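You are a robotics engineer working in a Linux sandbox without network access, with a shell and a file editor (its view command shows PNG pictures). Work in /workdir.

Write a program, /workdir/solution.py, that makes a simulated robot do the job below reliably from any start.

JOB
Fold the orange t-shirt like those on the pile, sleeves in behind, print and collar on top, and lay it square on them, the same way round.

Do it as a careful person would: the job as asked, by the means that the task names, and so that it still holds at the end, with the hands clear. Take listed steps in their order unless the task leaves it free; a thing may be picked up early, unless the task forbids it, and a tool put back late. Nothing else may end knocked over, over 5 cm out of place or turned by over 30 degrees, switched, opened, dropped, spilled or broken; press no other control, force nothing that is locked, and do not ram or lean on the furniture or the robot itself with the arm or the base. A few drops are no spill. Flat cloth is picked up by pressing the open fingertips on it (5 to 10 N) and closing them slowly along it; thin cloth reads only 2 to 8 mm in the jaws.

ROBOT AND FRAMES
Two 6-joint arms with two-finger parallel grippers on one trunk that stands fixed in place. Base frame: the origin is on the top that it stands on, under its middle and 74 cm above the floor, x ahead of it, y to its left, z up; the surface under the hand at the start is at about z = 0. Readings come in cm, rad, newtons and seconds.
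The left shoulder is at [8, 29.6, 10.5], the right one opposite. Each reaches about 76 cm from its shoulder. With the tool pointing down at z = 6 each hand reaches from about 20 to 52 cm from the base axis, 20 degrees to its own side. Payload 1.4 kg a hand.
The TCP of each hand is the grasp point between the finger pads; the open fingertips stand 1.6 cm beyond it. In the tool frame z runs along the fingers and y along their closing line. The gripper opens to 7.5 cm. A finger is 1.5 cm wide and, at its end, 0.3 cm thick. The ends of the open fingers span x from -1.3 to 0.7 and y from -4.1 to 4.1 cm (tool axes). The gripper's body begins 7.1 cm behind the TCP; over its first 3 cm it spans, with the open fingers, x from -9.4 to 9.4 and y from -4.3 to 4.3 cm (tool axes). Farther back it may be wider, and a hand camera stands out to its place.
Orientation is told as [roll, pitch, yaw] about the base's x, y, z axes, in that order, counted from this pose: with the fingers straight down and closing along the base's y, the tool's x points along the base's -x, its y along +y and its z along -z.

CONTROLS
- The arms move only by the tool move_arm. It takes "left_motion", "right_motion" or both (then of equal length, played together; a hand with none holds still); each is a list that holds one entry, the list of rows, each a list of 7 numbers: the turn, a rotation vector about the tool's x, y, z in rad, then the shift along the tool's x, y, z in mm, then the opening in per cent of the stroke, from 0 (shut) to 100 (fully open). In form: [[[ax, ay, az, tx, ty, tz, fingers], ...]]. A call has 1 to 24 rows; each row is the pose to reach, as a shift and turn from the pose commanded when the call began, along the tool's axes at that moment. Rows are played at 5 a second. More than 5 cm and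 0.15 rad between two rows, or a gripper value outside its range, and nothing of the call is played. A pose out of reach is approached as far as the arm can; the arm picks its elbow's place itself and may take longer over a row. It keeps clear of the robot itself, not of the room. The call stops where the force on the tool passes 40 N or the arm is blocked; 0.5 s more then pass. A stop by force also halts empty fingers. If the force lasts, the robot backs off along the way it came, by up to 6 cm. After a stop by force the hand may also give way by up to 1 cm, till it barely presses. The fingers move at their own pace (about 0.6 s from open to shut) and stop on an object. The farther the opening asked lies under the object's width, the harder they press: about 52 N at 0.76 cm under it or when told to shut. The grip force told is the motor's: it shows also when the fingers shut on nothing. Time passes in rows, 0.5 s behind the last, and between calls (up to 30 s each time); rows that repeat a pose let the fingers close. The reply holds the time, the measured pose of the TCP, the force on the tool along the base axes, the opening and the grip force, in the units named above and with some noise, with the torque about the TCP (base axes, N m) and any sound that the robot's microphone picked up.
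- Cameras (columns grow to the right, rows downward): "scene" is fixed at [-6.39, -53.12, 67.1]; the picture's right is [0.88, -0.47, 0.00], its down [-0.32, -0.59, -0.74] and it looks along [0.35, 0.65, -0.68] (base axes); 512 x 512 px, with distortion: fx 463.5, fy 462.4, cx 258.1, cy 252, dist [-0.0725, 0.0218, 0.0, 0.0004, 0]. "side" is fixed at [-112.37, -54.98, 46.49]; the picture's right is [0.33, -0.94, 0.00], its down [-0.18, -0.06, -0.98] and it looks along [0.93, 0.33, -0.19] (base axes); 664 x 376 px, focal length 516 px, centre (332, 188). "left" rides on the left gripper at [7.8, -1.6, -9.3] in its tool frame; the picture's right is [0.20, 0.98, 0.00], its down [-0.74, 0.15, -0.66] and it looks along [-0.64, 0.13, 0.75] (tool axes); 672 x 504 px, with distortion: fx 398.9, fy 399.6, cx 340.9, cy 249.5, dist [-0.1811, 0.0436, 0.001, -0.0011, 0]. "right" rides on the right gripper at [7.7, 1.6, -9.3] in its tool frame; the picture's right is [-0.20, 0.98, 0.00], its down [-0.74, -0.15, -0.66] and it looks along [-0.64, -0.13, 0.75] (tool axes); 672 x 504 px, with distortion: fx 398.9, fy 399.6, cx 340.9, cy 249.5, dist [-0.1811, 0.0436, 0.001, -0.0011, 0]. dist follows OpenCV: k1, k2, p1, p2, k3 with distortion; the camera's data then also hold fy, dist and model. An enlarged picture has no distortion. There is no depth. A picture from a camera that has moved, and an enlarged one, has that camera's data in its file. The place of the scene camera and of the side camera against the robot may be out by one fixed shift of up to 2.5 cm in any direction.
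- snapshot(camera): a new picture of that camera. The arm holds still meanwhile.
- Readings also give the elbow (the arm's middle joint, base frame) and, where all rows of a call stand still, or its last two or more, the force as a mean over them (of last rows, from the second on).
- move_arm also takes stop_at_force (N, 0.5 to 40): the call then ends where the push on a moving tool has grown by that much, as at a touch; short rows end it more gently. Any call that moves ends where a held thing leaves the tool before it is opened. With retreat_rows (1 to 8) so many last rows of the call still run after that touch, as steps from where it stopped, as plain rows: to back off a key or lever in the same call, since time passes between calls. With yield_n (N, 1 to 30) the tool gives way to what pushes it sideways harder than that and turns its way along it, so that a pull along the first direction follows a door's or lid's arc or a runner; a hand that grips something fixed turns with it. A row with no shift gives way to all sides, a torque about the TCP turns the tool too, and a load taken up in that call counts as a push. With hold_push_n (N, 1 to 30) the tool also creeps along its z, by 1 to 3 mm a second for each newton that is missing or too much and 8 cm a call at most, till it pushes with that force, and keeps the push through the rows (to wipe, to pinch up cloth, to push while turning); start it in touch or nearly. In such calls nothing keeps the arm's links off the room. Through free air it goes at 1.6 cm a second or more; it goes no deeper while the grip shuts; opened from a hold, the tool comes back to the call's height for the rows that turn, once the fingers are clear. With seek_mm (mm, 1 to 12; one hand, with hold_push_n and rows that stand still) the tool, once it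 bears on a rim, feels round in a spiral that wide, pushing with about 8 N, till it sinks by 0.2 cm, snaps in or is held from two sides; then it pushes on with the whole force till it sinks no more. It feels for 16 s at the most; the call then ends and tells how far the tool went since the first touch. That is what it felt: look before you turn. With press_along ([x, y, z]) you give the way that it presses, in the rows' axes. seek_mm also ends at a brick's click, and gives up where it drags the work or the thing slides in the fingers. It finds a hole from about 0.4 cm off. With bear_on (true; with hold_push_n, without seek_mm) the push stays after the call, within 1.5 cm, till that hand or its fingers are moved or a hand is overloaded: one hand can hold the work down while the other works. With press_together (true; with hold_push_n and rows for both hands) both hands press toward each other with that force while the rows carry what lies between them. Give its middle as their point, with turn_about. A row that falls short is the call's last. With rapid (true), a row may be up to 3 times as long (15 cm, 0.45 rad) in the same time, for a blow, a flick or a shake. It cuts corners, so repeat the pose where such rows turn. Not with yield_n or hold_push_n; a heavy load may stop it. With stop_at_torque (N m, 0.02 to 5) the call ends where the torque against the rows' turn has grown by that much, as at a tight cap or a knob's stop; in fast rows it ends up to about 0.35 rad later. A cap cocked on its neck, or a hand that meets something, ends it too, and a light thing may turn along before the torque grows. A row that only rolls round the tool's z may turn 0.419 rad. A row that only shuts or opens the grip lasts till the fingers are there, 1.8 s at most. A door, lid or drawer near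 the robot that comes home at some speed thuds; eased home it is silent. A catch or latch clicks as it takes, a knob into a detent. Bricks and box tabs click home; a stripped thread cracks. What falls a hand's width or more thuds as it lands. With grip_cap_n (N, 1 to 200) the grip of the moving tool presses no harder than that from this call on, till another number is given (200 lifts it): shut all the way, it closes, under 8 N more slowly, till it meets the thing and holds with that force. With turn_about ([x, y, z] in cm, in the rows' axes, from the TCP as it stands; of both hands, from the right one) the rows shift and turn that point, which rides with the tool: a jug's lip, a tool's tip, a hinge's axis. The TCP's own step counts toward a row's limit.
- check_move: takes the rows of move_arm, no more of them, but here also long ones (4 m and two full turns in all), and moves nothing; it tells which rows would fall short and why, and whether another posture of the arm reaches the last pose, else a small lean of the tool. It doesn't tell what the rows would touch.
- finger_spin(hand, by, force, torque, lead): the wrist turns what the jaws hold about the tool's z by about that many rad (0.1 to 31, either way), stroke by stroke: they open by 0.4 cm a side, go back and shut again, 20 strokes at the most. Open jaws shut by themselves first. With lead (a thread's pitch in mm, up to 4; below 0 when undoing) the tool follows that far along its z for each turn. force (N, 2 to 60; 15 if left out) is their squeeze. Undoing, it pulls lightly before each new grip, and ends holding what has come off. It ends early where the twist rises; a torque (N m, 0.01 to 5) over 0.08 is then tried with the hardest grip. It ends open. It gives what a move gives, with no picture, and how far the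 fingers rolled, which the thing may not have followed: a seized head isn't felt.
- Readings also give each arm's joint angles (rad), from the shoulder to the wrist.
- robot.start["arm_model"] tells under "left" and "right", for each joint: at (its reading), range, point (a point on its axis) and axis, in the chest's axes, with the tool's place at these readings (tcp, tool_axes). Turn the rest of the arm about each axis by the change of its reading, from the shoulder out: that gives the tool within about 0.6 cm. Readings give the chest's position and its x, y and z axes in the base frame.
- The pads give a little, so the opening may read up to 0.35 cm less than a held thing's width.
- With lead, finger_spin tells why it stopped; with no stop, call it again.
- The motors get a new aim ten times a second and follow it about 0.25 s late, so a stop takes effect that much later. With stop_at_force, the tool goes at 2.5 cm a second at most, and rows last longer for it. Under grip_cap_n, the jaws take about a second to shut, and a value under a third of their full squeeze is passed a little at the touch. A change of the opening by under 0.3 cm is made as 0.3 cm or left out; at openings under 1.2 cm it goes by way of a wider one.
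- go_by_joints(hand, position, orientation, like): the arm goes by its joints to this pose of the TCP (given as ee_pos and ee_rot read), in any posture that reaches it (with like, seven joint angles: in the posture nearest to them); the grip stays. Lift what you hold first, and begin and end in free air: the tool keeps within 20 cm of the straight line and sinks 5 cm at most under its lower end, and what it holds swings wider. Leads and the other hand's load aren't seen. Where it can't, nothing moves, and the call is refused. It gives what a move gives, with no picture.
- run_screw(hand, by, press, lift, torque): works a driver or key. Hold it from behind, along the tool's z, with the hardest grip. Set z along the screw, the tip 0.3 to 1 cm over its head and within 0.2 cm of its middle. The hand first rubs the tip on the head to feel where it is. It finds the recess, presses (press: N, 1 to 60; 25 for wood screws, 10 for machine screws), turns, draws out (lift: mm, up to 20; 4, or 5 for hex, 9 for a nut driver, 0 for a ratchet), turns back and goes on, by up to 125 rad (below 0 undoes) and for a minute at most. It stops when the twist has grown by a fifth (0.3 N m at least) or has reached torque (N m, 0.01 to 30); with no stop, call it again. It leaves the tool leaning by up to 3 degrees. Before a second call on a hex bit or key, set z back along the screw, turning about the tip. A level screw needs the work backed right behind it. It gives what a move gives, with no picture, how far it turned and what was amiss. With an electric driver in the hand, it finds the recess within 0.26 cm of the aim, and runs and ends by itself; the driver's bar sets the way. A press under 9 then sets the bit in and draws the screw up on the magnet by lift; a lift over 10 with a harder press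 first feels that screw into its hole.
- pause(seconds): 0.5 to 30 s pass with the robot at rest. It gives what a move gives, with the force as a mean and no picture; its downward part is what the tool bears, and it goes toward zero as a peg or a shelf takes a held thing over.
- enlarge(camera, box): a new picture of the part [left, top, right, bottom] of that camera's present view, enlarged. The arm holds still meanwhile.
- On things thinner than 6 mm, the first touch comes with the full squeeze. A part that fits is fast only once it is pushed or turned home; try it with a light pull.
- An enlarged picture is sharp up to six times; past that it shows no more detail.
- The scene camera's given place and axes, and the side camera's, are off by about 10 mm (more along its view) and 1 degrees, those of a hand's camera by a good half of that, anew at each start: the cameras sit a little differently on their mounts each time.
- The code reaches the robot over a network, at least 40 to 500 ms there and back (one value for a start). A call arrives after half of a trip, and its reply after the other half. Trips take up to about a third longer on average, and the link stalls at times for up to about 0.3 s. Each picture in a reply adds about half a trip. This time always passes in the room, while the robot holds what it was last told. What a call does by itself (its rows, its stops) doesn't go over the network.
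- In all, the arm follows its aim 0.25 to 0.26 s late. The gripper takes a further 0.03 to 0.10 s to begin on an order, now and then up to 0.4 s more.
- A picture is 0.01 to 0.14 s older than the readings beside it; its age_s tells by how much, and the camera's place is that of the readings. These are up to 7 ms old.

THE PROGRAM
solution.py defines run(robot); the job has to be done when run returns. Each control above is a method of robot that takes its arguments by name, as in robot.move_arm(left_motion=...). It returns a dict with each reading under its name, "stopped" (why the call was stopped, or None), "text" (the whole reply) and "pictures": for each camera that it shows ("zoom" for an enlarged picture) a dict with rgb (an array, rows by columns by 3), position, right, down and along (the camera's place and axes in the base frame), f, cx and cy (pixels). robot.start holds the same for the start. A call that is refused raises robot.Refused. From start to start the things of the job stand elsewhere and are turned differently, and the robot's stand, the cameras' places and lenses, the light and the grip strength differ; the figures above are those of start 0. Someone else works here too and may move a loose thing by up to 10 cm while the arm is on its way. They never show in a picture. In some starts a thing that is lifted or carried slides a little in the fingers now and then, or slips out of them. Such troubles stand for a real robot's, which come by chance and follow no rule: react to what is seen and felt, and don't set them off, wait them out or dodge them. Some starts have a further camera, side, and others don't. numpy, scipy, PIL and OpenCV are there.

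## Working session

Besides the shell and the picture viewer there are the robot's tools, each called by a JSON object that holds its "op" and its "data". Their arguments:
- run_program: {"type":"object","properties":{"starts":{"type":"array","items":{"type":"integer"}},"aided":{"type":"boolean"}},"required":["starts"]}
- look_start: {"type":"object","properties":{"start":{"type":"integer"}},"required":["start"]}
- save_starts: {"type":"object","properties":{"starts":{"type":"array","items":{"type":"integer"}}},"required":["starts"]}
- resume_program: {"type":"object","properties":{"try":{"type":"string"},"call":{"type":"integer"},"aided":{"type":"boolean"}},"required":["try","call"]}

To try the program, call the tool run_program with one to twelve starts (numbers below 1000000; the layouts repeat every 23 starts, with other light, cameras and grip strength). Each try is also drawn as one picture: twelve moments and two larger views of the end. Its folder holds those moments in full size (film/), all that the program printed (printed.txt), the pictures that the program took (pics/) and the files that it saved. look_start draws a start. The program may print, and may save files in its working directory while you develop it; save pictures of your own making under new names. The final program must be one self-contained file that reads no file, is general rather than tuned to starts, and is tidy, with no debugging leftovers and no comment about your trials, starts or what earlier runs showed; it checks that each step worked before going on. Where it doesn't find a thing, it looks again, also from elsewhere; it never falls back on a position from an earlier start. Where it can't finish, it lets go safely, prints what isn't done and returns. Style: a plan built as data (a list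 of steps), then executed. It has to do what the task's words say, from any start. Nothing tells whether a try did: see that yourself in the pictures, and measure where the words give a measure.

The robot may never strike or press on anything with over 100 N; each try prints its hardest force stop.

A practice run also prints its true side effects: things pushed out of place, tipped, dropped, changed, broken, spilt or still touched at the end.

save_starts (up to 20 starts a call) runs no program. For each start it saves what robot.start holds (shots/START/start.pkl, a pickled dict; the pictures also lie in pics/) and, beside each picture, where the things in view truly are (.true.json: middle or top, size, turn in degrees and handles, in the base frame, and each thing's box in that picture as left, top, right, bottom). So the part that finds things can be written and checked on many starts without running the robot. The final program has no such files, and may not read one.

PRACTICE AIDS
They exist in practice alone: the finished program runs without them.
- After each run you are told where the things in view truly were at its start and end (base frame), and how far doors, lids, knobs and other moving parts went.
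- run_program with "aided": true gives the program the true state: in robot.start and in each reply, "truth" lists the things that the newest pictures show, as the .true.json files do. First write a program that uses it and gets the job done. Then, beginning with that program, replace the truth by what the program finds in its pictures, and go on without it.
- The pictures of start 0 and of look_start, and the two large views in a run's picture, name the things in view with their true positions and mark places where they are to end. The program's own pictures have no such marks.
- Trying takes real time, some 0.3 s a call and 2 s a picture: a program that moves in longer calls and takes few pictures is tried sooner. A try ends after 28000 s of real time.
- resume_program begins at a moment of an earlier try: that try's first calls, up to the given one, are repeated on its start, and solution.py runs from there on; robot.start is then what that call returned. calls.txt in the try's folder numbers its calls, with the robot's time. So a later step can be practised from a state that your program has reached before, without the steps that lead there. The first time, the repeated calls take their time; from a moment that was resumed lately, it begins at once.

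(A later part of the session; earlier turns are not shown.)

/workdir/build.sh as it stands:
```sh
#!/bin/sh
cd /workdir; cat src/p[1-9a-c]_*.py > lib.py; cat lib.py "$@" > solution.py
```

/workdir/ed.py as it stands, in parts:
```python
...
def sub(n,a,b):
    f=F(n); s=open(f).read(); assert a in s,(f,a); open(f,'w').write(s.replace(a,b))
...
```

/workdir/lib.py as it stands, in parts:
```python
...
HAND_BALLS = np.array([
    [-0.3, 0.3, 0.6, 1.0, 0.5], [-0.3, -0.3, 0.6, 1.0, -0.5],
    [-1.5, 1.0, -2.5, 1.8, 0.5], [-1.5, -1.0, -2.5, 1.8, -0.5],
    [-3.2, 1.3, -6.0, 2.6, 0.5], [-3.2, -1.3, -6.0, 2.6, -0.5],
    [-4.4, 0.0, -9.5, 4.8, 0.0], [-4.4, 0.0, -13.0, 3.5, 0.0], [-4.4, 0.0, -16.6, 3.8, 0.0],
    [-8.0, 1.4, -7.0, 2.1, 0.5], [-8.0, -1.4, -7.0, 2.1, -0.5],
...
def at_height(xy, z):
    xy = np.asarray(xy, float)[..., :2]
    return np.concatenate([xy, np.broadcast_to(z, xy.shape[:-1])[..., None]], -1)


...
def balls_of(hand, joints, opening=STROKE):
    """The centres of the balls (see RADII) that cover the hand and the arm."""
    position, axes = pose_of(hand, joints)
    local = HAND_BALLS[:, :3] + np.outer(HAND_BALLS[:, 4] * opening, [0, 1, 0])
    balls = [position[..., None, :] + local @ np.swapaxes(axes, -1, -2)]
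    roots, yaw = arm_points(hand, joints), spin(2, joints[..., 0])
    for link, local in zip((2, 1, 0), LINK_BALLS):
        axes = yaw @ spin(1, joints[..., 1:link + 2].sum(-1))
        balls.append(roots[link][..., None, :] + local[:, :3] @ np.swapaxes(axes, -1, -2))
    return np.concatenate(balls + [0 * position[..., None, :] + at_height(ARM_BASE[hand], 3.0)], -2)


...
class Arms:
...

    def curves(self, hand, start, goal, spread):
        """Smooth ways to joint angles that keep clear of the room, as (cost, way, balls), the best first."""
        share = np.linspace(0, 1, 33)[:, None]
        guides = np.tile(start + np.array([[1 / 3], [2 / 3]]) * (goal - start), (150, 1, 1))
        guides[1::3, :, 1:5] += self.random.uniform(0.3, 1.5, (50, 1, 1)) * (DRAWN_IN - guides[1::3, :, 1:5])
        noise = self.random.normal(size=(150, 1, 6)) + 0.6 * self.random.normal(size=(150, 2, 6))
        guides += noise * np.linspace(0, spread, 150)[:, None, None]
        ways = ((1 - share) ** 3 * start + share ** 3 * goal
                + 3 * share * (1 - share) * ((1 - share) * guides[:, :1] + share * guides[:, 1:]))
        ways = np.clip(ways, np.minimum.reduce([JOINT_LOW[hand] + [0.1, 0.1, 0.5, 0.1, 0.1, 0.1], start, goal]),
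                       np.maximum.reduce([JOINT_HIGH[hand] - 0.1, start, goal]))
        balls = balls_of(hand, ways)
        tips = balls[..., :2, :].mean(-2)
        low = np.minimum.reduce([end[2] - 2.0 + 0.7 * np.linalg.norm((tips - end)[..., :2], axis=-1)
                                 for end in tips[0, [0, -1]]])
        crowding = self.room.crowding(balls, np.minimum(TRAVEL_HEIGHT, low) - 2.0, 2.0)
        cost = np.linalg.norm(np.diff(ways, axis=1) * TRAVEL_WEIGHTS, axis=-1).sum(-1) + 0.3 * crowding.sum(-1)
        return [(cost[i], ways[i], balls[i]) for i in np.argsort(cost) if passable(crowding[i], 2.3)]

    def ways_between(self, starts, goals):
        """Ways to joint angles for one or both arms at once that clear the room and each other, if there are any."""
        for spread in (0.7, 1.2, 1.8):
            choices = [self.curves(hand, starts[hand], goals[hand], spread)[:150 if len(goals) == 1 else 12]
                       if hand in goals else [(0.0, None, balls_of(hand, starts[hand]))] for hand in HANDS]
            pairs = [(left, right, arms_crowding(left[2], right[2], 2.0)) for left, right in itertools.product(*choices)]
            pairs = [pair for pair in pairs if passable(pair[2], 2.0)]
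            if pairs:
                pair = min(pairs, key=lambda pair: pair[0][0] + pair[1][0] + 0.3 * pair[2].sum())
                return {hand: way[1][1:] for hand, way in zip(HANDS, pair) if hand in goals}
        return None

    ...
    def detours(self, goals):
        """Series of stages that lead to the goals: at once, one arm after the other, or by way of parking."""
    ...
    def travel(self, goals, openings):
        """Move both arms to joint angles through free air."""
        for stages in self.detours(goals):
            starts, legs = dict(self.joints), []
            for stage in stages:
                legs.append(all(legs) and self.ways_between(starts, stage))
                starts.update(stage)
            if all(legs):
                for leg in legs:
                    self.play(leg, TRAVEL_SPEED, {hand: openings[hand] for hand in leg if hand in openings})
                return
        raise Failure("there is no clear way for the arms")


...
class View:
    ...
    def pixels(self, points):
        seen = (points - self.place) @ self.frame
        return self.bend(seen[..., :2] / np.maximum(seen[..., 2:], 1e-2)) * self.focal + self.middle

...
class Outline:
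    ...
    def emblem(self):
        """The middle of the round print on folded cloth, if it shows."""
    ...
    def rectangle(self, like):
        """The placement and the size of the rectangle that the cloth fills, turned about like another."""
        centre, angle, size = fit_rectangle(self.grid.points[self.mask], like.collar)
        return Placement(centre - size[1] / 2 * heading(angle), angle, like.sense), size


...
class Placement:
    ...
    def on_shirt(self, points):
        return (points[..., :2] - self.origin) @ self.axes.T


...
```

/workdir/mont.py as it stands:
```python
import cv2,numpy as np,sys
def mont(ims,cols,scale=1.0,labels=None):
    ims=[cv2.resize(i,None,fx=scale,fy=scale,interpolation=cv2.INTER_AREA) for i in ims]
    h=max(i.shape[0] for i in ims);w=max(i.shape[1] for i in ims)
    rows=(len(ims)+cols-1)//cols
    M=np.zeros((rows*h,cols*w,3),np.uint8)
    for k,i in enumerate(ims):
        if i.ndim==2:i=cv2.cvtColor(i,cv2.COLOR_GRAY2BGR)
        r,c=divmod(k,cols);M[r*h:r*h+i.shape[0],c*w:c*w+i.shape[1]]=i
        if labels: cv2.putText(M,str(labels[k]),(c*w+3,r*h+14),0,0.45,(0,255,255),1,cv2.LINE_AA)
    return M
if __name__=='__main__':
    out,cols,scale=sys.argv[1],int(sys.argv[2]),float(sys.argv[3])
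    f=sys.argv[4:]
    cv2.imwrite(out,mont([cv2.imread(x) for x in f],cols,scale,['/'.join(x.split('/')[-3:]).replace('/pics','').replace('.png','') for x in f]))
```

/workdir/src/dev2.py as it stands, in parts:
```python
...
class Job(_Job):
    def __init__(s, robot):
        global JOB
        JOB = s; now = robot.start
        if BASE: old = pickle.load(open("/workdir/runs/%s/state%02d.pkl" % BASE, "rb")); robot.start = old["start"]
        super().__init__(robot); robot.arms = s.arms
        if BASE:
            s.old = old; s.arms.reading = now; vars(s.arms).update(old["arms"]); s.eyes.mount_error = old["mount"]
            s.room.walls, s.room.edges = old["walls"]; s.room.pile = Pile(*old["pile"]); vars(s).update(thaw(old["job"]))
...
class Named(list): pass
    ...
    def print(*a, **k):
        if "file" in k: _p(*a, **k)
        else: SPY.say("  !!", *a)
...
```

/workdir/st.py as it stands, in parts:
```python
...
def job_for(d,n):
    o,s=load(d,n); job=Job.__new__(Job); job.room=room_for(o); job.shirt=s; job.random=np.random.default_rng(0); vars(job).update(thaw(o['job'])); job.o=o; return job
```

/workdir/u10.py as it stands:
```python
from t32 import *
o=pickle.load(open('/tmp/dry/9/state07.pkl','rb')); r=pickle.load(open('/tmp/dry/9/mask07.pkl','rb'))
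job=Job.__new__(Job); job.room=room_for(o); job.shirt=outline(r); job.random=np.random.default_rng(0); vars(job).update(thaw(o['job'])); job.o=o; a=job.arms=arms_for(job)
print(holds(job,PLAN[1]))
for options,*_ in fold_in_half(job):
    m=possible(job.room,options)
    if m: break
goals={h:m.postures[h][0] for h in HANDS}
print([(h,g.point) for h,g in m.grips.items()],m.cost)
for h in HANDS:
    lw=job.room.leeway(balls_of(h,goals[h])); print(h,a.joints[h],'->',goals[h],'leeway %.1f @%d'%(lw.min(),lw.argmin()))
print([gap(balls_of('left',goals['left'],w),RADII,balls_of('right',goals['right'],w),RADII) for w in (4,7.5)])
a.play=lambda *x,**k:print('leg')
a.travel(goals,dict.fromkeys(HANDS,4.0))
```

```bash
cd /workdir && export OMP_NUM_THREADS=1 && python3 - <<'E'
import sys; sys.path.insert(0,'/workdir')
from ed import *
sub('p1','''np.outer(HAND_BALLS[:, 4] * opening, [0, 1, 0])''','''np.multiply.outer(opening, np.outer(HAND_BALLS[:, 4], [0, 1, 0]))''')
sub('p2','''    def curves(self, hand, start, goal, spread):''','''    def curves(self, hand, start, goal, opening, spread):''')
sub('p2','''        balls = balls_of(hand, ways)
''','''        balls = balls_of(hand, ways, np.linspace(self.opening[hand], opening, len(share)))
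''')
sub('p2','''    def ways_between(self, starts, goals):''','''    def ways_between(self, starts, goals, openings):''')
sub('p2','''self.curves(hand, starts[hand], goals[hand], spread)''','''self.curves(hand, starts[hand], goals[hand], openings[hand], spread)''')
sub('p2','''balls_of(hand, starts[hand]))] for''','''balls_of(hand, starts[hand], min(self.opening[hand], openings[hand])))]
                       for''')
sub('p2','''        for stages in self.detours(goals):''','''        openings = {**self.opening, **openings}
        for stages in self.detours(goals):''')
sub('p2','''self.ways_between(starts, stage))''','''self.ways_between(starts, stage, openings))''')
sub('p2','''for hand in leg if hand in openings})''','''for hand in leg})''')
E
./build.sh src/dev2.py; python3 u10.py 2>&1 | tail -2 | cut -c1-200; cat seq.py | head -30
```

```text
[np.float64(19.35999806674384), np.float64(19.1376529103321)]
leg
import sys,glob,re
ab={'lay_out/string_out':'S','lay_out/stretch':'X','lay_out/lay_by_side':'T','drag/fetch':'fetch','drag/slide':'slide','side_fold/fold':'FOLD','half_fold/fold':'HALF','delivery/carry':'DELIVER','drag/here_or_elsewhere':'slide','drag/square_up':'NUDGE'}
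for d in sorted(glob.glob('runs/%s_start*'%sys.argv[1]),key=lambda d:int(d.split('start')[1])):
    k=int(d.split('start')[1]); o='%d(L%d):'%(k,k%23); n=0
    for l in open(d+'/brief.txt'):
        w=l.split()
        if not w: continue
        if w[0]=='LOOK': n=int(w[1]); real=w[4]
        elif w[0]=='>': o+=' %d%s'%(n,ab.get(w[1],w[1].split('/')[0]))
        elif w[0]=='span': o+='%.0f'%float(w[1])
        elif w[0]=='sides': o+=' (%s%s)'%(w[1][2:],w[2])
        elif w[0]=='ok': o+=' ['+w[1][3:]+']'
        elif w[0]=='!!': o+=' !'+l.split(':')[-1].strip()[:22].replace(' ','_')
        elif w[0] in('NO','Traceback'): o+=' '+w[0]
    print(o,real)
```

```bash
cd /workdir && export OMP_NUM_THREADS=1 && echo "REAL = 2500" > src/x4.py && sed -i "s#'delivery/carry'#'delivery/<lambda>'#" seq.py && ./build.sh src/dev2.py src/x4.py && rm runs/dry && python3 -c "import solution" && df -h /workdir | tail -1
```

```text
/dev/vda        252G   12G   70G  15% /
```

{"op": "run_program", "data": {"starts": [92,95,97,98,101,103,106,108,93,113,301,102], "aided": true}}

```text
start 92: the program ran to its end; ended at 557 s after 331 calls; force stops 0; side effects: none; picture: runs/038_start92/film.png
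truly, at the start (base frame, cm): orange t-shirt middle [16.4, -9.9, 2.6], its own corners (two of the hem, then the upper outer ends) [[12.0, -12.3, 0.2], [17.9, -10.2, 2.7], [4.0, -11.7, 0.2], [21.2, -17.2, 0.1]], the middle of its top edge [13.4, 2.3, 0.3], 20% lying open; folded orange t-shirt middle [40.2, -42.7, 3.1], turned -52.0 degrees; folded orange t-shirt middle [40.2, -43.0, 1.0], turned -54.0 degrees
truly, at the end (base frame, cm): orange t-shirt middle [45.5, 1.1, 1.0], its own corners (two of the hem, then the upper outer ends) [[57.2, -20.2, 0.2], [68.9, -10.3, 1.6], [33.0, 1.2, 2.5], [35.9, -2.0, 0.1]], the middle of its top edge [36.6, 22.5, 1.4], 53% lying open; folded orange t-shirt middle [40.2, -42.7, 3.1], turned -52.0 degrees; folded orange t-shirt middle [40.2, -43.0, 1.0], turned -54.0 degrees

start 95: the program ran to its end; ended at 557 s after 279 calls; force stops 0; side effects: none; picture: runs/038_start95/film.png
truly, at the start (base frame, cm): orange t-shirt middle [18.9, -8.0, 2.6], its own corners (two of the hem, then the upper outer ends) [[14.0, -9.0, 0.2], [20.3, -8.7, 2.7], [6.4, -6.2, 0.2], [21.5, -16.4, 0.1]], the middle of its top edge [19.4, 4.6, 0.3], 20% lying open; folded orange t-shirt middle [42.2, -31.5, 3.1], turned -37.0 degrees; folded orange t-shirt middle [41.6, -30.8, 1.0], turned -39.0 degrees
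truly, at the end (base frame, cm): orange t-shirt middle [41.8, -13.7, 3.4], its own corners (two of the hem, then the upper outer ends) [[42.5, -7.3, 0.2], [42.1, -24.2, 4.3], [39.2, -17.8, 7.2], [54.9, -9.4, 0.1]], the middle of its top edge [38.1, -15.0, 3.5], 19% lying open; folded orange t-shirt middle [42.2, -31.5, 3.1], turned -37.0 degrees; folded orange t-shirt middle [41.6, -30.8, 1.0], turned -39.0 degrees

start 97: the program ran to its end; ended at 629 s after 392 calls; force stops 0; side effects: none; picture: runs/038_start97/film.png
truly, at the start (base frame, cm): orange t-shirt middle [20.6, -12.6, 2.6], its own corners (two of the hem, then the upper outer ends) [[15.8, -13.8, 0.2], [22.0, -13.3, 2.7], [8.1, -11.1, 0.2], [23.3, -21.0, 0.1]], the middle of its top edge [20.9, -0.1, 0.3], 20% lying open; folded orange t-shirt middle [44.2, -28.5, 3.1], turned -63.0 degrees; folded orange t-shirt middle [43.9, -28.3, 1.0], turned -65.0 degrees
truly, at the end (base frame, cm): orange t-shirt middle [35.6, 4.4, 0.6], its own corners (two of the hem, then the upper outer ends) [[10.2, 13.4, 0.2], [22.9, 26.6, 0.9], [44.7, -5.0, 1.4], [27.6, -17.6, 0.1]], the middle of its top edge [52.1, -8.4, 0.5], 70% lying open; folded orange t-shirt middle [44.5, -28.5, 3.1], turned -64.0 degrees; folded orange t-shirt middle [44.0, -28.2, 1.0], turned -66.0 degrees

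start 98: the program ran to its end; ended at 538 s after 301 calls; force stops 0; side effects: none; picture: runs/038_start98/film.png
truly, at the start (base frame, cm): orange t-shirt middle [17.8, -8.1, 2.6], its own corners (two of the hem, then the upper outer ends) [[13.3, -10.3, 0.2], [19.3, -8.5, 2.7], [5.3, -9.5, 0.2], [22.4, -15.6, 0.1]], the middle of its top edge [15.1, 4.2, 0.3], 20% lying open; folded orange t-shirt middle [51.2, -37.1, 3.1], turned -17.0 degrees; folded orange t-shirt middle [50.8, -37.2, 1.0], turned -19.0 degrees
truly, at the end (base frame, cm): orange t-shirt middle [22.5, -7.0, 0.9], its own corners (two of the hem, then the upper outer ends) [[18.7, 17.9, 0.2], [10.8, 14.9, 0.4], [29.1, -15.7, 3.6], [33.3, -11.4, 0.1]], the middle of its top edge [22.7, -29.8, 0.2], 60% lying open

start 101: the program ran to its end; ended at 582 s after 360 calls; force stops 0; side effects: none; picture: runs/038_start101/film.png
truly, at the start (base frame, cm): orange t-shirt middle [16.2, -4.9, 2.6], its own corners (two of the hem, then the upper outer ends) [[11.4, -6.4, 0.2], [17.6, -5.5, 2.7], [3.6, -4.3, 0.2], [19.5, -13.0, 0.1]], the middle of its top edge [15.5, 7.7, 0.3], 20% lying open; folded orange t-shirt middle [50.5, -45.1, 3.1], turned -28.0 degrees; folded orange t-shirt middle [49.7, -44.6, 1.0], turned -31.0 degrees
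truly, at the end (base frame, cm): orange t-shirt middle [44.5, -6.0, 1.3], its own corners (two of the hem, then the upper outer ends) [[56.9, -0.1, 0.7], [55.2, -18.6, 1.7], [44.0, -9.7, 0.8], [47.8, -1.9, 0.5]], the middle of its top edge [54.8, -9.6, 0.6], 32% lying open

start 103: the program ran to its end; ended at 694 s after 434 calls; force stops 1, the hardest at 40 N; side effects: none; picture: runs/038_start103/film.png
truly, at the start (base frame, cm): orange t-shirt middle [19.4, -8.3, 2.6], its own corners (two of the hem, then the upper outer ends) [[15.5, -11.3, 0.2], [21.0, -8.4, 2.7], [7.4, -12.0, 0.2], [25.4, -14.8, 0.1]], the middle of its top edge [14.6, 3.3, 0.3], 20% lying open; folded orange t-shirt middle [46.7, -26.1, 3.1], turned -59.0 degrees; folded orange t-shirt middle [46.5, -26.1, 1.0], turned -62.0 degrees
truly, at the end (base frame, cm): orange t-shirt middle [22.5, -12.0, 0.8], its own corners (two of the hem, then the upper outer ends) [[27.6, 7.4, 0.2], [4.6, 11.0, 1.0], [33.8, -8.5, 1.1], [39.7, -19.2, 5.3]], the middle of its top edge [25.5, -33.1, 1.1], 56% lying open

start 106: the program ran to its end; ended at 647 s after 357 calls; force stops 0; side effects: none; picture: runs/038_start106/film.png
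truly, at the start (base frame, cm): orange t-shirt middle [19.1, -10.0, 2.6], its own corners (two of the hem, then the upper outer ends) [[14.2, -9.6, 0.2], [20.2, -11.0, 2.7], [7.7, -4.7, 0.2], [19.2, -18.8, 0.1]], the middle of its top edge [23.3, 1.9, 0.3], 20% lying open; folded orange t-shirt middle [40.6, -37.4, 3.1], turned -64.0 degrees; folded orange t-shirt middle [40.2, -37.1, 1.0], turned -66.0 degrees
truly, at the end (base frame, cm): orange t-shirt middle [24.8, -4.8, 0.5], its own corners (two of the hem, then the upper outer ends) [[25.7, 25.1, 0.2], [11.6, 14.1, 1.6], [28.8, -20.4, 1.3], [47.8, -2.4, 0.1]], the middle of its top edge [32.4, -24.7, 0.2], 76% lying open; folded orange t-shirt middle [40.6, -37.4, 3.1], turned -64.0 degrees; folded orange t-shirt middle [40.2, -37.1, 1.0], turned -66.0 degrees

start 108: the program ran to its end; ended at 697 s after 492 calls; force stops 0; side effects: none; picture: runs/038_start108/film.png
truly, at the start (base frame, cm): orange t-shirt middle [18.2, -6.1, 2.6], its own corners (two of the hem, then the upper outer ends) [[13.3, -7.2, 0.2], [19.5, -6.8, 2.7], [5.7, -4.4, 0.2], [20.8, -14.5, 0.1]], the middle of its top edge [18.7, 6.4, 0.3], 20% lying open; folded orange t-shirt middle [42.3, -42.5, 3.1], turned -31.0 degrees; folded orange t-shirt middle [41.6, -41.9, 1.0], turned -34.0 degrees
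truly, at the end (base frame, cm): orange t-shirt middle [38.4, 0.3, 1.6], its own corners (two of the hem, then the upper outer ends) [[34.1, 1.1, 0.2], [33.9, -5.9, 0.2], [51.5, -5.7, 0.1], [27.8, 25.2, 1.2]], the middle of its top edge [41.9, 4.5, 0.2], 38% lying open

start 93: the program ran to its end; ended at 561 s after 332 calls; force stops 0; side effects: none; picture: runs/038_start93/film.png
truly, at the start (base frame, cm): orange t-shirt middle [23.8, 13.0, 2.6], its own corners (two of the hem, then the upper outer ends) [[23.3, 18.0, 0.2], [23.0, 11.8, 2.7], [27.0, 25.2, 0.2], [15.2, 11.4, 0.1]], the middle of its top edge [36.3, 11.1, 0.3], 20% lying open
truly, at the end (base frame, cm): orange t-shirt middle [28.5, 19.8, 0.5], its own corners (two of the hem, then the upper outer ends) [[37.2, -5.6, 0.2], [18.6, -3.3, 1.7], [30.4, 31.2, 1.3], [53.5, 26.5, 0.1]], the middle of its top edge [29.8, 40.7, 0.2], 74% lying open

start 113: the program ran to its end; ended at 582 s after 296 calls; force stops 0; side effects: none; picture: runs/038_start113/film.png
truly, at the start (base frame, cm): orange t-shirt middle [21.0, 18.4, 2.6], its own corners (two of the hem, then the upper outer ends) [[18.3, 22.5, 0.2], [20.8, 16.8, 2.7], [18.2, 30.6, 0.2], [14.0, 13.0, 0.1]], the middle of its top edge [32.9, 22.3, 0.3], 20% lying open
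truly, at the end (base frame, cm): orange t-shirt middle [27.8, 31.1, 1.3], its own corners (two of the hem, then the upper outer ends) [[27.2, 41.1, 0.5], [37.9, 39.4, 1.2], [32.0, 30.5, 1.7], [22.8, 31.4, 0.9]], the middle of its top edge [31.6, 42.6, 0.4], 30% lying open

start 301: the program ran to its end; ended at 642 s after 393 calls; force stops 0; side effects: none; picture: runs/038_start301/film.png
truly, at the start (base frame, cm): orange t-shirt middle [19.9, -1.0, 2.6], its own corners (two of the hem, then the upper outer ends) [[15.3, 0.6, 0.2], [20.7, -2.3, 2.7], [10.2, 7.0, 0.2], [17.8, -9.5, 0.1]], the middle of its top edge [27.0, 9.5, 0.3], 20% lying open; folded orange t-shirt middle [23.3, -51.9, 3.1], turned -107.0 degrees; folded orange t-shirt middle [23.2, -51.6, 1.0], turned -109.0 degrees
truly, at the end (base frame, cm): orange t-shirt middle [26.5, -1.4, 0.5], its own corners (two of the hem, then the upper outer ends) [[32.6, 23.6, 0.8], [50.7, 14.3, 0.5], [41.3, -20.6, 1.0], [23.1, -13.2, 1.4]], the middle of its top edge [13.3, -19.2, 0.2], 73% lying open

start 102: the program ran to its end; ended at 570 s after 326 calls; force stops 0; side effects: none; picture: runs/038_start102/film.png
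truly, at the start (base frame, cm): orange t-shirt middle [21.9, 6.8, 2.6], its own corners (two of the hem, then the upper outer ends) [[17.9, 9.8, 0.2], [22.2, 5.3, 2.7], [15.2, 17.4, 0.2], [17.2, -0.6, 0.1]], the middle of its top edge [31.8, 14.5, 0.3], 20% lying open; folded orange t-shirt middle [29.3, -27.9, 3.1], turned -109.0 degrees; folded orange t-shirt middle [29.1, -27.5, 1.0], turned -111.0 degrees
truly, at the end (base frame, cm): orange t-shirt middle [28.3, 9.8, 0.8], its own corners (two of the hem, then the upper outer ends) [[25.4, 37.4, 0.3], [41.6, 29.2, 0.2], [40.3, -4.2, 0.1], [27.5, -0.8, 0.6]], the middle of its top edge [20.6, -9.6, 0.2], 66% lying open; folded orange t-shirt middle [29.3, -27.9, 3.1], turned -109.0 degrees; folded orange t-shirt middle [29.1, -27.5, 1.0], turned -111.0 degrees
```

```bash
cd /workdir; python3 seq.py 038; cat sheet.py
```

```text
92(L0): 0S !there_is_no_clear_way_ 1S !there_is_no_clear_way_ 2S 2S 2S 2S 2S !there_is_no_clear_way_ 3S 3S 3S 3S 3S !there_is_no_clear_way_ 4S 4S 4S 4S 4S 4S 4S 4S 4S 5S !there_is_no_clear_way_ 6S 7X49 8X53 (83n1) 9T46 (59n4) 10T43 (71n3) 11T42 (80n0) 12T42 (79n1) 13T40 (71n6) 14T41 (85n1) 15T41 (71n1) 16T41 17X46 (65n9) 18T41 real=2533
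93(L1): 0S 1S 2X52 (81n1) 3T43 (79n4) 4T42 (71n2) 5T42 [half_open] 6FOLD [strip] 7HALF 8S 9S 10X45 (59n21) 11T47 (82n2) 12T42 [half_open] real=2550
95(L3): 0S 1S 2X47 3X35 4X48 (67n1) 5T41 [half_open] 6FOLD [strip] 7slide [strip] 8HALF 9S 10S 11X !the_held_thing_left_th26 real=2623
97(L5): 0S 1S 2X44 (69n42) 3T43 (61n6) 4T43 5X !a_pinch_took_no_cloth.40 6X48 7X50 8X !a_pinch_took_no_cloth.36 9X !a_pose_was_out_of_reac 10X42 11X53 (74n2) 12T45 (78n1) 13T !a_pinch_took_no_cloth.37 (76n3) 14T41 (90n2) 15T42 [half_open] real=2593
98(L6): 0S 1S 2X47 (64n9) 3T43 (62n1) 4T42 (64n1) 5T41 (85n1) 6T40 (67n1) 7T41 (85n2) 8T41 (62n2) 9T41 (72n2) 10T40 11X44 (70n3) 12T41 (66n2) 13T41 (67n6) 14T41 real=2591
101(L9): 0S 1S 2X42 3X53 (87n2) 4T44 (83n2) 5T44 (89n2) 6T44 7X46 8X53 (81n1) 9T43 (90n1) 10T43 (89n1) 11T41 [half_open] 12FOLD [strip] 13slide [strip] 14slide [strip] 15HALF [packet] real=2590
102(L10): 0S 1S 2X52 3X54 (79n1) 4T44 (84n1) 5T42 (89n1) 6T41 (92n1) 7T41 (89n1) 8T41 (91n1) 9T41 (89n1) 10T40 (90n2) 11T40 12X47 (86n2) 13T40 (77n0) 14T41 (86n3) 15T40 (74n1) 16T41 real=2511
103(L11): 0S 1S 2X49 3X54 (75n3) 4T !a_pose_was_out_of_reac 5X !the_force_on_the_tool_45 6X 6X 6X 6X 6X 6X 6X 6S !a_pinch_took_no_cloth. 7X 7X 7X 7X 7X !a_pinch_took_no_cloth.44 8X 8X 8X 8X 8X 8X 8S 8S 8S 8S 8S 8S 8S 8S 8S 9S 10X50 11X49 12X39 13X52 (75n1) 14fetch (74n1) 15T !a_pose_was_out_of_reac26 16S 17S 18X51 real=2597
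106(L14): 0S !there_is_no_clear_way_ 1S !a_pinch_took_no_cloth. 2S !there_is_no_clear_way_ 3S 3S 3S 4S 5X49 (62n1) 6X54 (88n1) 7T43 (80n1) 8T42 (91n1) 9T42 [half_open] 10FOLD [strip] 11slide [strip] 12HALF 13S 14S 15X53 16X53 (87n1) 17T42 (85n3) 18T42 real=2579
108(L16): 0S 1S 2X45 3X34 (58n21) 4T41 (58n39) 5T41 (87n2) 6T41 [half_open] 7FOLD [strip] 8slide [strip] 9HALF 10S 11S !the_arm_was_blocked;_t 12S !a_pose_was_out_of_reac 13S !a_pose_was_out_of_reac 14S !a_pose_was_out_of_reac 15S !a_pose_was_out_of_reac 16S !a_pose_was_out_of_reac 17S real=2579
113(L21): 0S 1S 2X45 3X34 4X44 5X48 (67n2) 6T44 7X53 (69n6) 8T41 (85n2) 9T41 [half_open] 10FOLD [strip] 11HALF real=2513
301(L2): 0S 1S 2X49 (64n1) 3T41 [half_open] 4FOLD [strip] 5slide [strip] 6HALF [packet] 7DELIVER 9S !the_held_thing_left_th 10S !the_held_thing_left_th 11S 12S 13X53 14X54 (92n3) 15T44 (92n2) 16T41 [half_open] real=2619
# sheet.py RUN size cols starts(with optional :a-b)
import sys,glob,cv2,numpy as np
sz,cols=int(sys.argv[2]),int(sys.argv[3]); I=[]
for a in sys.argv[4:]:
    k,_,r=a.partition(':'); lo,_,hi=(r or '0-99').partition('-'); hi=hi or lo
    for f in sorted(glob.glob('runs/%s_start%s/top*.png'%(sys.argv[1],k))):
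        n=int(f.split('top')[1][:-4])
        if int(lo)<=n<=int(hi): im=cv2.resize(cv2.imread(f),(sz,sz),interpolation=cv2.INTER_AREA); cv2.putText(im,'%s.%d'%(k,n),(2,12),0,0.45,(0,255,255),1); I.append(im)
while len(I)%cols: I.append(0*I[0])
cv2.imwrite('v/m.png',np.vstack([np.hstack(I[i:i+cols]) for i in range(0,len(I),cols)]))
```

```bash
cd /workdir && rm -f v/m.png; python3 sheet.py 038 250 6 93:6-8 95:6-9 101:12-16 106:10-13 108:7-10 113:10-12 301:4-9
```

```text
(no output)
```

View /workdir/v/m.png

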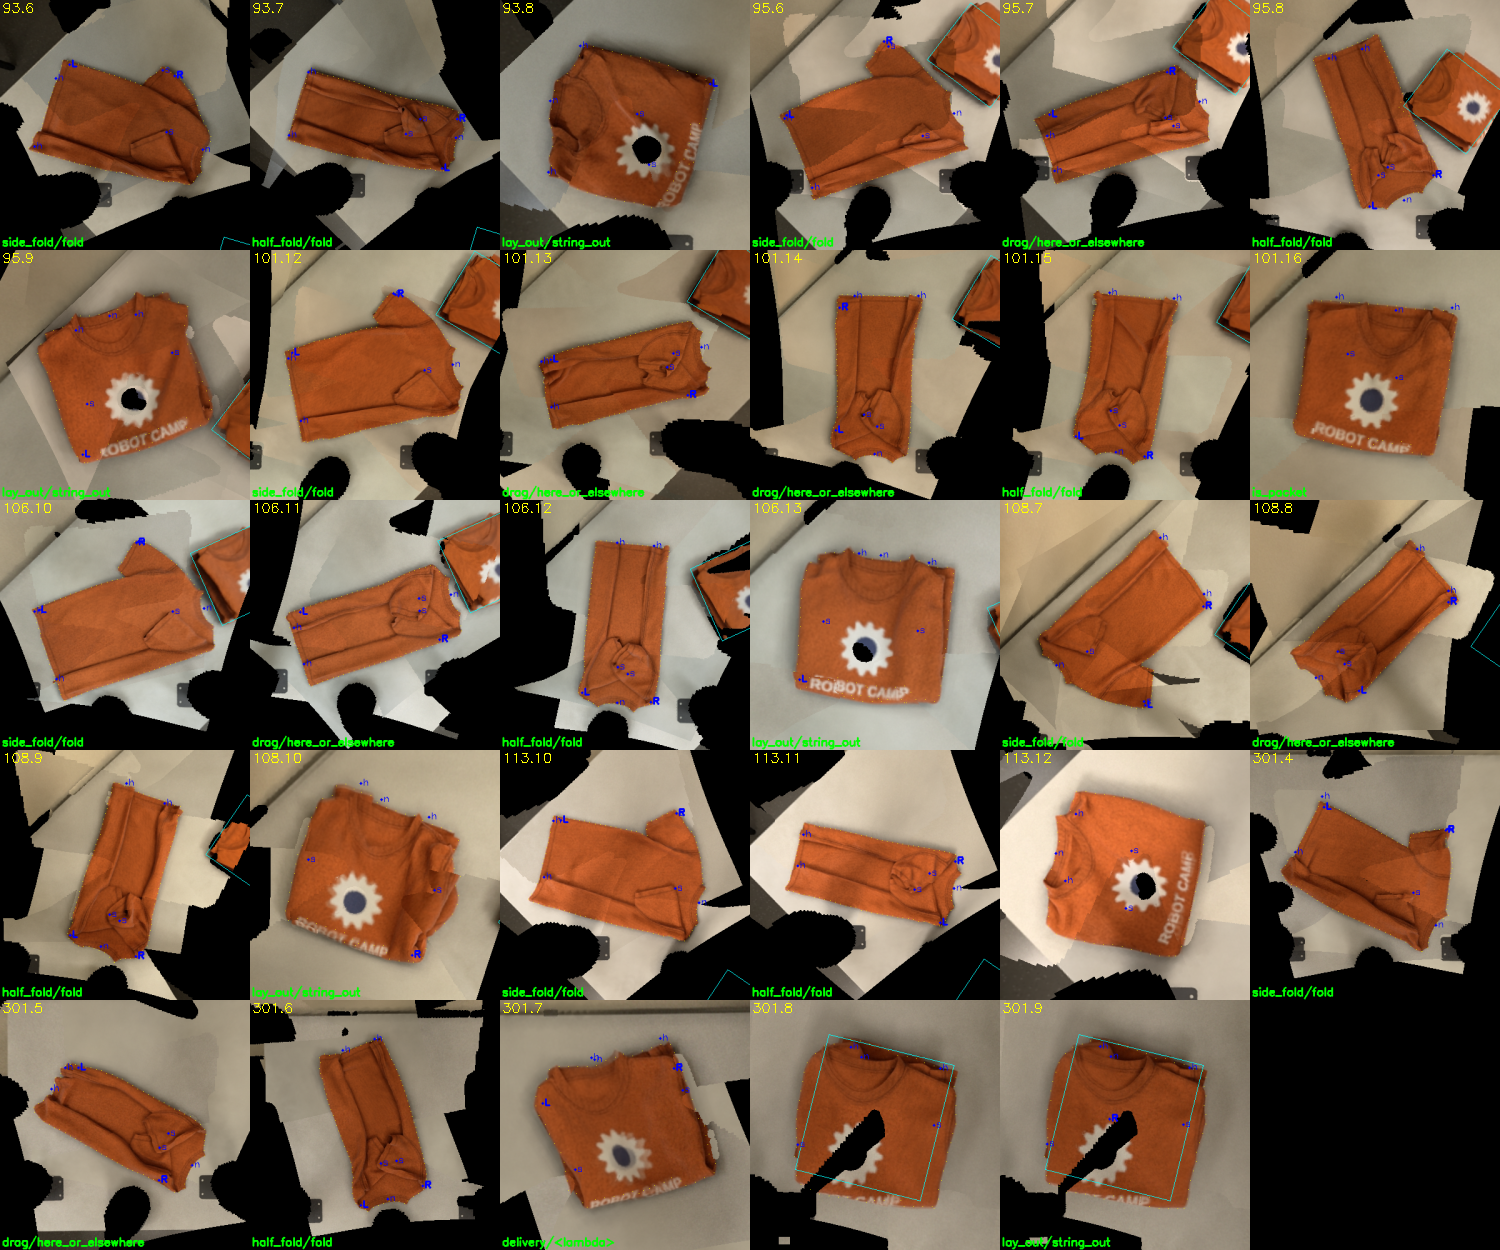

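```bash
cd /workdir && export OMP_NUM_THREADS=1; for k in 93 95 101 106 108 113 301; do echo "== $k"; grep -A9 "half_fold\|> side_fold\|> deliv" runs/038_start$k/brief.txt | grep "half_fold\|deliv\|turn/\|TRUE\|ok is\|pile" | uniq | cut -c1-230; done; cat src/p3_pictures.py
```

```text
== 93
   turn/miss/lean -24/-1/0 -8/-2/8
   ok is_strip [28.9 39.3] -104 [20.4 47. ]
  > half_fold/fold [28.9 39.3] -103 1 47.01768449211462 cost 2.2 after 1 R[25.3 -6.8] L[11.  -2.4]
   turn/miss/lean -25/-2/28 88/9/12
   TRUE hem, sleeves [ 9.6 24.7] [-11.2  24.5] [-2.8 13.1] [4.6 9.4] neck [-1.5 27.1] corners [9.2 3.3] [-10.7   3.7] [-11.2  24.5] [10.8 24.5] top 4.9
== 95
   turn/miss/lean -25/10/0 71/6/12
   ok is_strip [12.7 20.8] -73 [22.1 46.8]
   turn/miss/lean -89/5/4 -89/-4/0
   ok is_strip [59.1  0.6] -159 [22.1 46.4]
  > half_fold/fold [59.1  0.6] -159 1 46.39035043046231 cost 1.2 after 1 R[ 22.2 -24.5] L[13.2 -6.2]
   turn/miss/lean -25/9/12 25/9/20
   TRUE hem, sleeves [ 5.1 24. ] [-4.7 22.9] [-8.  15.2] [ 7.6 12.3] neck [-0.7 24.2] corners [-10.6  24.1] [ 9.9 24.8] [12.1  3.2] [-9.7  2.3] top 4.1
== 101
   turn/miss/lean -27/-2/0 -9/-3/4
   ok is_strip [19.7 10.4] -76 [21.4 46.9]
   turn/miss/lean -108/2/0 -108/6/12
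   ok is_strip [53.4 -8.6] -181 [22.5 46.7]
  > half_fold/fold [54.  -8.1] -190 1 46.27480918552002 cost 1.1 after 1 R[ 7.9 -9.7] L[13.6 10. ]
   turn/miss/lean -88/3/20 88/10/20
   TRUE hem, sleeves [ 8.4 24.5] [-10.1  26.3] [-3.4 13.6] [ 4.9 15.9] neck [-1.3 24.2] corners [-10.8  25.9] [13.2 24.6] [10.9  2.4] [-11.6   3.7] top 4.1
   ok is_packet [33.  -4.8] -7 [23.3 22.8]
== 106
   turn/miss/lean -25/0/0 -9/3/4
   ok is_strip [15.3 17.1] -72 [21.9 46.8]
   turn/miss/lean -112/-13/16 -112/-4/16
   ok is_strip [53.7 -6.7] -185 [21.6 46.7]
  > half_fold/fold [53.7 -6.7] -185 1 46.71870172623119 cost 1.2 after 1 R[  8.1 -12.1] L[10.7  7.8]
   turn/miss/lean -88/15/12 88/12/28
   TRUE hem, sleeves [ 3.9 24.5] [-7.4 24. ] [-6.6 13. ] [ 8.6 13.1] neck [ 0.4 24.5] corners [-11.5  24.2] [11.1 24.9] [11.9  2.5] [-10.4   1.8] top 3.9
== 108
   turn/miss/lean -27/-0/8 -8/-1/8
   ok is_strip [ 60.6 -17.3] 135 [21.7 47.3]
   turn/miss/lean 30/2/0 30/-3/0
   ok is_strip [ 55.1 -11.5] 164 [21.7 47.4]
  > half_fold/fold [ 55.1 -11.5] 163 1 47.355635212673384 cost 1.5 after 1 R[ 8.4 -8. ] L[14.6 10.9]
   turn/miss/lean -88/20/28 88/6/16
   TRUE hem, sleeves [ 6.5 26.8] [-5.5 24.7] [-9.6 13.7] [11.2 12.8] neck [ 2.6 25.3] corners [-9.6 24.7] [12.2 26.8] [12.9  4.1] [-9.   3.3] top 4.8
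== 113
   turn/miss/lean -27/-1/0 -9/-2/16
   ok is_strip [29.8 40.6] -103 [20.9 46.7]
  > half_fold/fold [29.8 40.6] -103 1 46.69926448433735 cost 2.0 after 1 R[28.2 -5.5] L[10.5 -1.1]
   turn/miss/lean -25/-11/16 88/12/0
   TRUE hem, sleeves [ 2.6 23.2] [-8.2 24. ] [-4.4 14. ] [ 4.7 12.8] neck [-1.3 25.7] corners [10.   2.5] [-11.7   4. ] [-11.2  24.8] [10.9 23.6] top 4.0
== 301
   turn/miss/lean -26/-1/0 72/5/0
   ok is_strip [34.2 22.8] -117 [21.2 46.9]
   turn/miss/lean -48/-3/0 -48/-1/28
   ok is_strip [51.6 11.8] -162 [21.5 45.8]
  > half_fold/fold [51.6 11.8] -162 1 45.82281300601898 cost 1.4 after 1 R[12.  -8.9] L[6.5 8.8]
   turn/miss/lean -88/-7/20 88/1/28
   TRUE hem, sleeves [ 1.7 25.8] [-9.7 25.5] [-10.6  16.5] [9.6 9.6] neck [ 1.4 25.4] corners [-12.1   3. ] [-11.7  26.1] [10.4 24.2] [9.1 4.3] top 4.8
   ok is_packet [32.6  6.2] 16 [23.5 21.9]
  > delivery/<lambda> [32.6  6.2] 15 -1 [ 12.1 -48.9] -13 -1 4.0 cost 1.4 after 1 L[46.6 22.1] R[52.2  1.1]
   turn/miss/lean -30/-16/14 -30/-0/29
   TRUE corners [10.7 10.9] [-12.5   6.6] [ -9.1 -12.2] [ 13.  -11.1] neck [-4.3  8.5] top 8.5 piles ([23.3, -51.9], -107.0) ([23.2, -51.6], -109.0)
   TRUE hem, sleeves [-53.2 -13. ] [-66.1 -20.1] [-62.7 -28.6] [-40.9 -25.8] neck [-54.5 -15. ] corners [-68.3 -21.1] [-46.5 -12.2] [-39.2 -29.9] [-58.5 -40.9] top 8.5


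# ---------------------------------------------------------------- pictures

def gripper_outline(hand):
    """Where the open gripper stands in its camera's picture, in units of the focal length."""
    outline = np.array([[-0.30, -0.23], [-0.19, -0.21], [-0.31, 0.46], [0.13, 0.40], [0.19, -0.11],
                        [0.33, -0.13], [0.72, 0.36], [0.86, 0.70], [0.86, 1.3], [-0.90, 1.3],
                        [-0.95, 0.33], [-0.50, -0.03]])
    return outline * [SIDE[hand], 1.0]


def inside(polygon, points):
    """Which of the points lie in a polygon."""
    result = np.zeros(points.shape[:-1], bool)
    x, y = points[..., 0], points[..., 1]
    for (x0, y0), (x1, y1) in zip(polygon, np.roll(polygon, 1, 0)):
        if y0 != y1:
            result ^= ((y0 > y) != (y1 > y)) & (x < x0 + (y - y0) * (x1 - x0) / (y1 - y0))
    return result


def disc(radius):
    return cv2.getStructuringElement(cv2.MORPH_ELLIPSE, (2 * int(radius) + 1,) * 2)


def grown(mask, radius):
    return cv2.dilate(mask.astype(np.uint8), disc(radius)) > 0


def shrunk(mask, radius):
    return cv2.erode(mask.astype(np.uint8), disc(radius)) > 0


def blobs(mask, smallest):
    """The connected parts of a mask that have so many cells, the largest first."""
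    labels, _ = ndimage.label(mask)
    sizes = np.bincount(labels.ravel())[1:]
    return [labels == index + 1 for index in np.argsort(-sizes) if sizes[index] >= smallest]


class Grid:
    """A square of cells on the table: rows along x, columns along y."""

    def __init__(self, centre, radius, cell):
        self.cell, self.corner = cell, np.asarray(centre, float)[:2] - radius
        steps = np.arange(0, 2 * radius, cell)
        self.points = self.corner + np.stack(np.meshgrid(steps, steps, indexing="ij"), -1)

    def read(self, field, points):
        places = np.moveaxis((np.asarray(points)[..., :2] - self.corner) / self.cell, -1, 0)
        return ndimage.map_coordinates(field, places.reshape(2, -1), order=1,
                                       mode="nearest").reshape(places.shape[1:])


class View:
    """A picture, where it was taken from, and what in it is cloth and what is robot."""

    def __init__(self, picture, camera, joints):
        self.rgb, self.camera, self.joints = picture["rgb"], camera, joints
        self.place = np.array(picture["position"], float)
        self.frame = np.stack([picture["right"], picture["down"], picture["along"]], 1)
        self.focal = np.array([picture["f"], picture.get("fy", picture["f"])])
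        self.middle = np.array([picture["cx"], picture["cy"]])
        self.lens = np.array(picture.get("dist", np.zeros(5)), float)

    def straighten(self, pixels):
        """Pixels as directions in the camera's axes, at a depth of one."""
        bent = flat = (pixels - self.middle) / self.focal
        for _ in range(12):
            flat = flat + bent - self.bend(flat)
        return at_height(flat, 1.0)

    def bend(self, flat):
        square = np.minimum((flat ** 2).sum(-1, keepdims=True), 3.0)
        k1, k2, p1, p2 = self.lens[:4]
        return flat * (1 + k1 * square + k2 * square ** 2 + 2 * (flat @ [p2, p1])[..., None]) + square * [p2, p1]

    def pixels(self, points):
        seen = (points - self.place) @ self.frame
        return self.bend(seen[..., :2] / np.maximum(seen[..., 2:], 1e-2)) * self.focal + self.middle

    def rays(self, pixels):
        return unit(self.straighten(pixels)) @ self.frame.T

    def sort_pixels(self, balls, radii):
        """Tell cloth, table and wall apart, leaving out the robot, which is given as balls."""
        rows, columns = self.rgb.shape[:2]
        flat = self.straighten(np.stack(np.meshgrid(np.arange(1.5, columns, 4), np.arange(1.5, rows, 4)), -1))
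        rays, toward = unit(flat) @ self.frame.T, balls - self.place

        def full(mask):
            return cv2.resize(mask.astype(np.uint8), (columns, rows), interpolation=cv2.INTER_NEAREST) > 0

        robot = full((rays @ toward.T > np.sqrt(np.maximum((toward ** 2).sum(1) - radii ** 2, 1.0))).any(-1))
        red, green, blue = np.moveaxis(cv2.GaussianBlur(self.rgb.astype(np.float32), (0, 0), 1.0) + 2, -1, 0)
        orange = (red > 1.55 * green) & (red > 1.9 * blue) & (red > blue + 22)
        light = np.percentile(green[~orange][::7], 85) if (~orange).any() else 255.0
        if self.camera in HANDS:
            fingers = inside(gripper_outline(self.camera), flat[..., :2])
            fingers = full(shrunk(fingers, 7)) | grown(full(grown(fingers, 8)) & (red < np.where(orange, 0.25, 0.55) * light), 4)
            robot, orange = robot | fingers, orange & ~fingers
        self.cloth = grown(shrunk(orange, 1), 1)
        self.clear = ~robot | self.cloth
        self.green, self.warmth = green, np.log(np.sqrt(red * green) / blue)

    def from_above(self, image, grid, height=0.0):
        """An image of this picture's size as it falls on a level plane."""
        pixels = np.clip(self.pixels(at_height(grid.points, height)), -9, 9999).astype(np.float32)
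        return cv2.remap(image.astype(np.float32), pixels, None, cv2.INTER_LINEAR)

    def steepness(self, grid):
        """How far this view can be trusted for each cell: the more, the steeper and nearer it is."""
        distance = np.linalg.norm(at_height(grid.points, 0.0) - self.place, axis=-1)
        return (self.place[2] / distance) ** 4 * 50 / distance
```

```bash
cd /workdir && export OMP_NUM_THREADS=1; cat > u11.py <<'E'
from st import *
from mont import mont
ims=[]
for k,n in ((93,8),(95,9),(101,16),(106,13),(108,10),(113,12),(301,7)):
    job=job_for('038_start%d'%k,n); s=job.shirt; sh,size=s.rectangle(job.shape); e=s.emblem()
    beyond = np.abs(sh.on_shirt(s.rim) - [0, size[1] / 2]) - size / 2
    print(k,'size',size,'pile',job.room.pile.size,'fill %.2f'%(s.area/size.prod()),'beyond %.1f'%beyond.max(),'emblem',None if e is None else sh.on_shirt(e),'origin',job.shape.on_shirt(sh.origin),'w',job.width)
    if k in (95,106,113):
        for v in s.views:
            c=v.pixels(at_height(s.centre,1.0)).astype(int); im=cv2.getRectSubPix(v.rgb,(330,330),tuple(map(float,c))); ims.append(im[...,::-1])
job=job_for('038_start301',8)
for v in job.shirt.views:
    c=v.pixels(at_height(job.room.pile.centre,5.0)).astype(int); im=cv2.getRectSubPix(v.rgb,(330,330),tuple(map(float,c))); ims.append(im[...,::-1])
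cv2.imwrite('v/m.png',mont(ims,3,1.3))
E
rm -f v/m.png; python3 u11.py
```

```text
93 size [23.  22.6] pile [20.8 22.4] fill 0.95 beyond 1.8 emblem None origin [1.  3.7] w 20.48274625236324
95 size [23.5 21.9] pile [20.6 22.7] fill 0.98 beyond 1.3 emblem None origin [0.8 3.4] w 20.301945954750785
101 size [23.3 22.8] pile [21.5 22.5] fill 1.00 beyond 0.7 emblem [-0.   7.2] origin [-0.7  1.9] w 21.23234097129532
106 size [23.6 22.4] pile [20.9 22.7] fill 0.96 beyond 0.9 emblem None origin [1.  1.8] w 20.61983420662383
108 size [25.2 22.1] pile [21.1 22.5] fill 0.98 beyond 1.2 emblem [1.6 5.7] origin [1.1 2.5] w 20.815375385686433
113 size [23.3 23. ] pile [20.9 22.6] fill 1.00 beyond 1.3 emblem None origin [-0.4  2.6] w 20.64216425529712
301 size [23.5 21.9] pile [20.6 22.3] fill 0.99 beyond 1.2 emblem [1.7 6. ] origin [0.4 3.1] w 20.299126291645944
```

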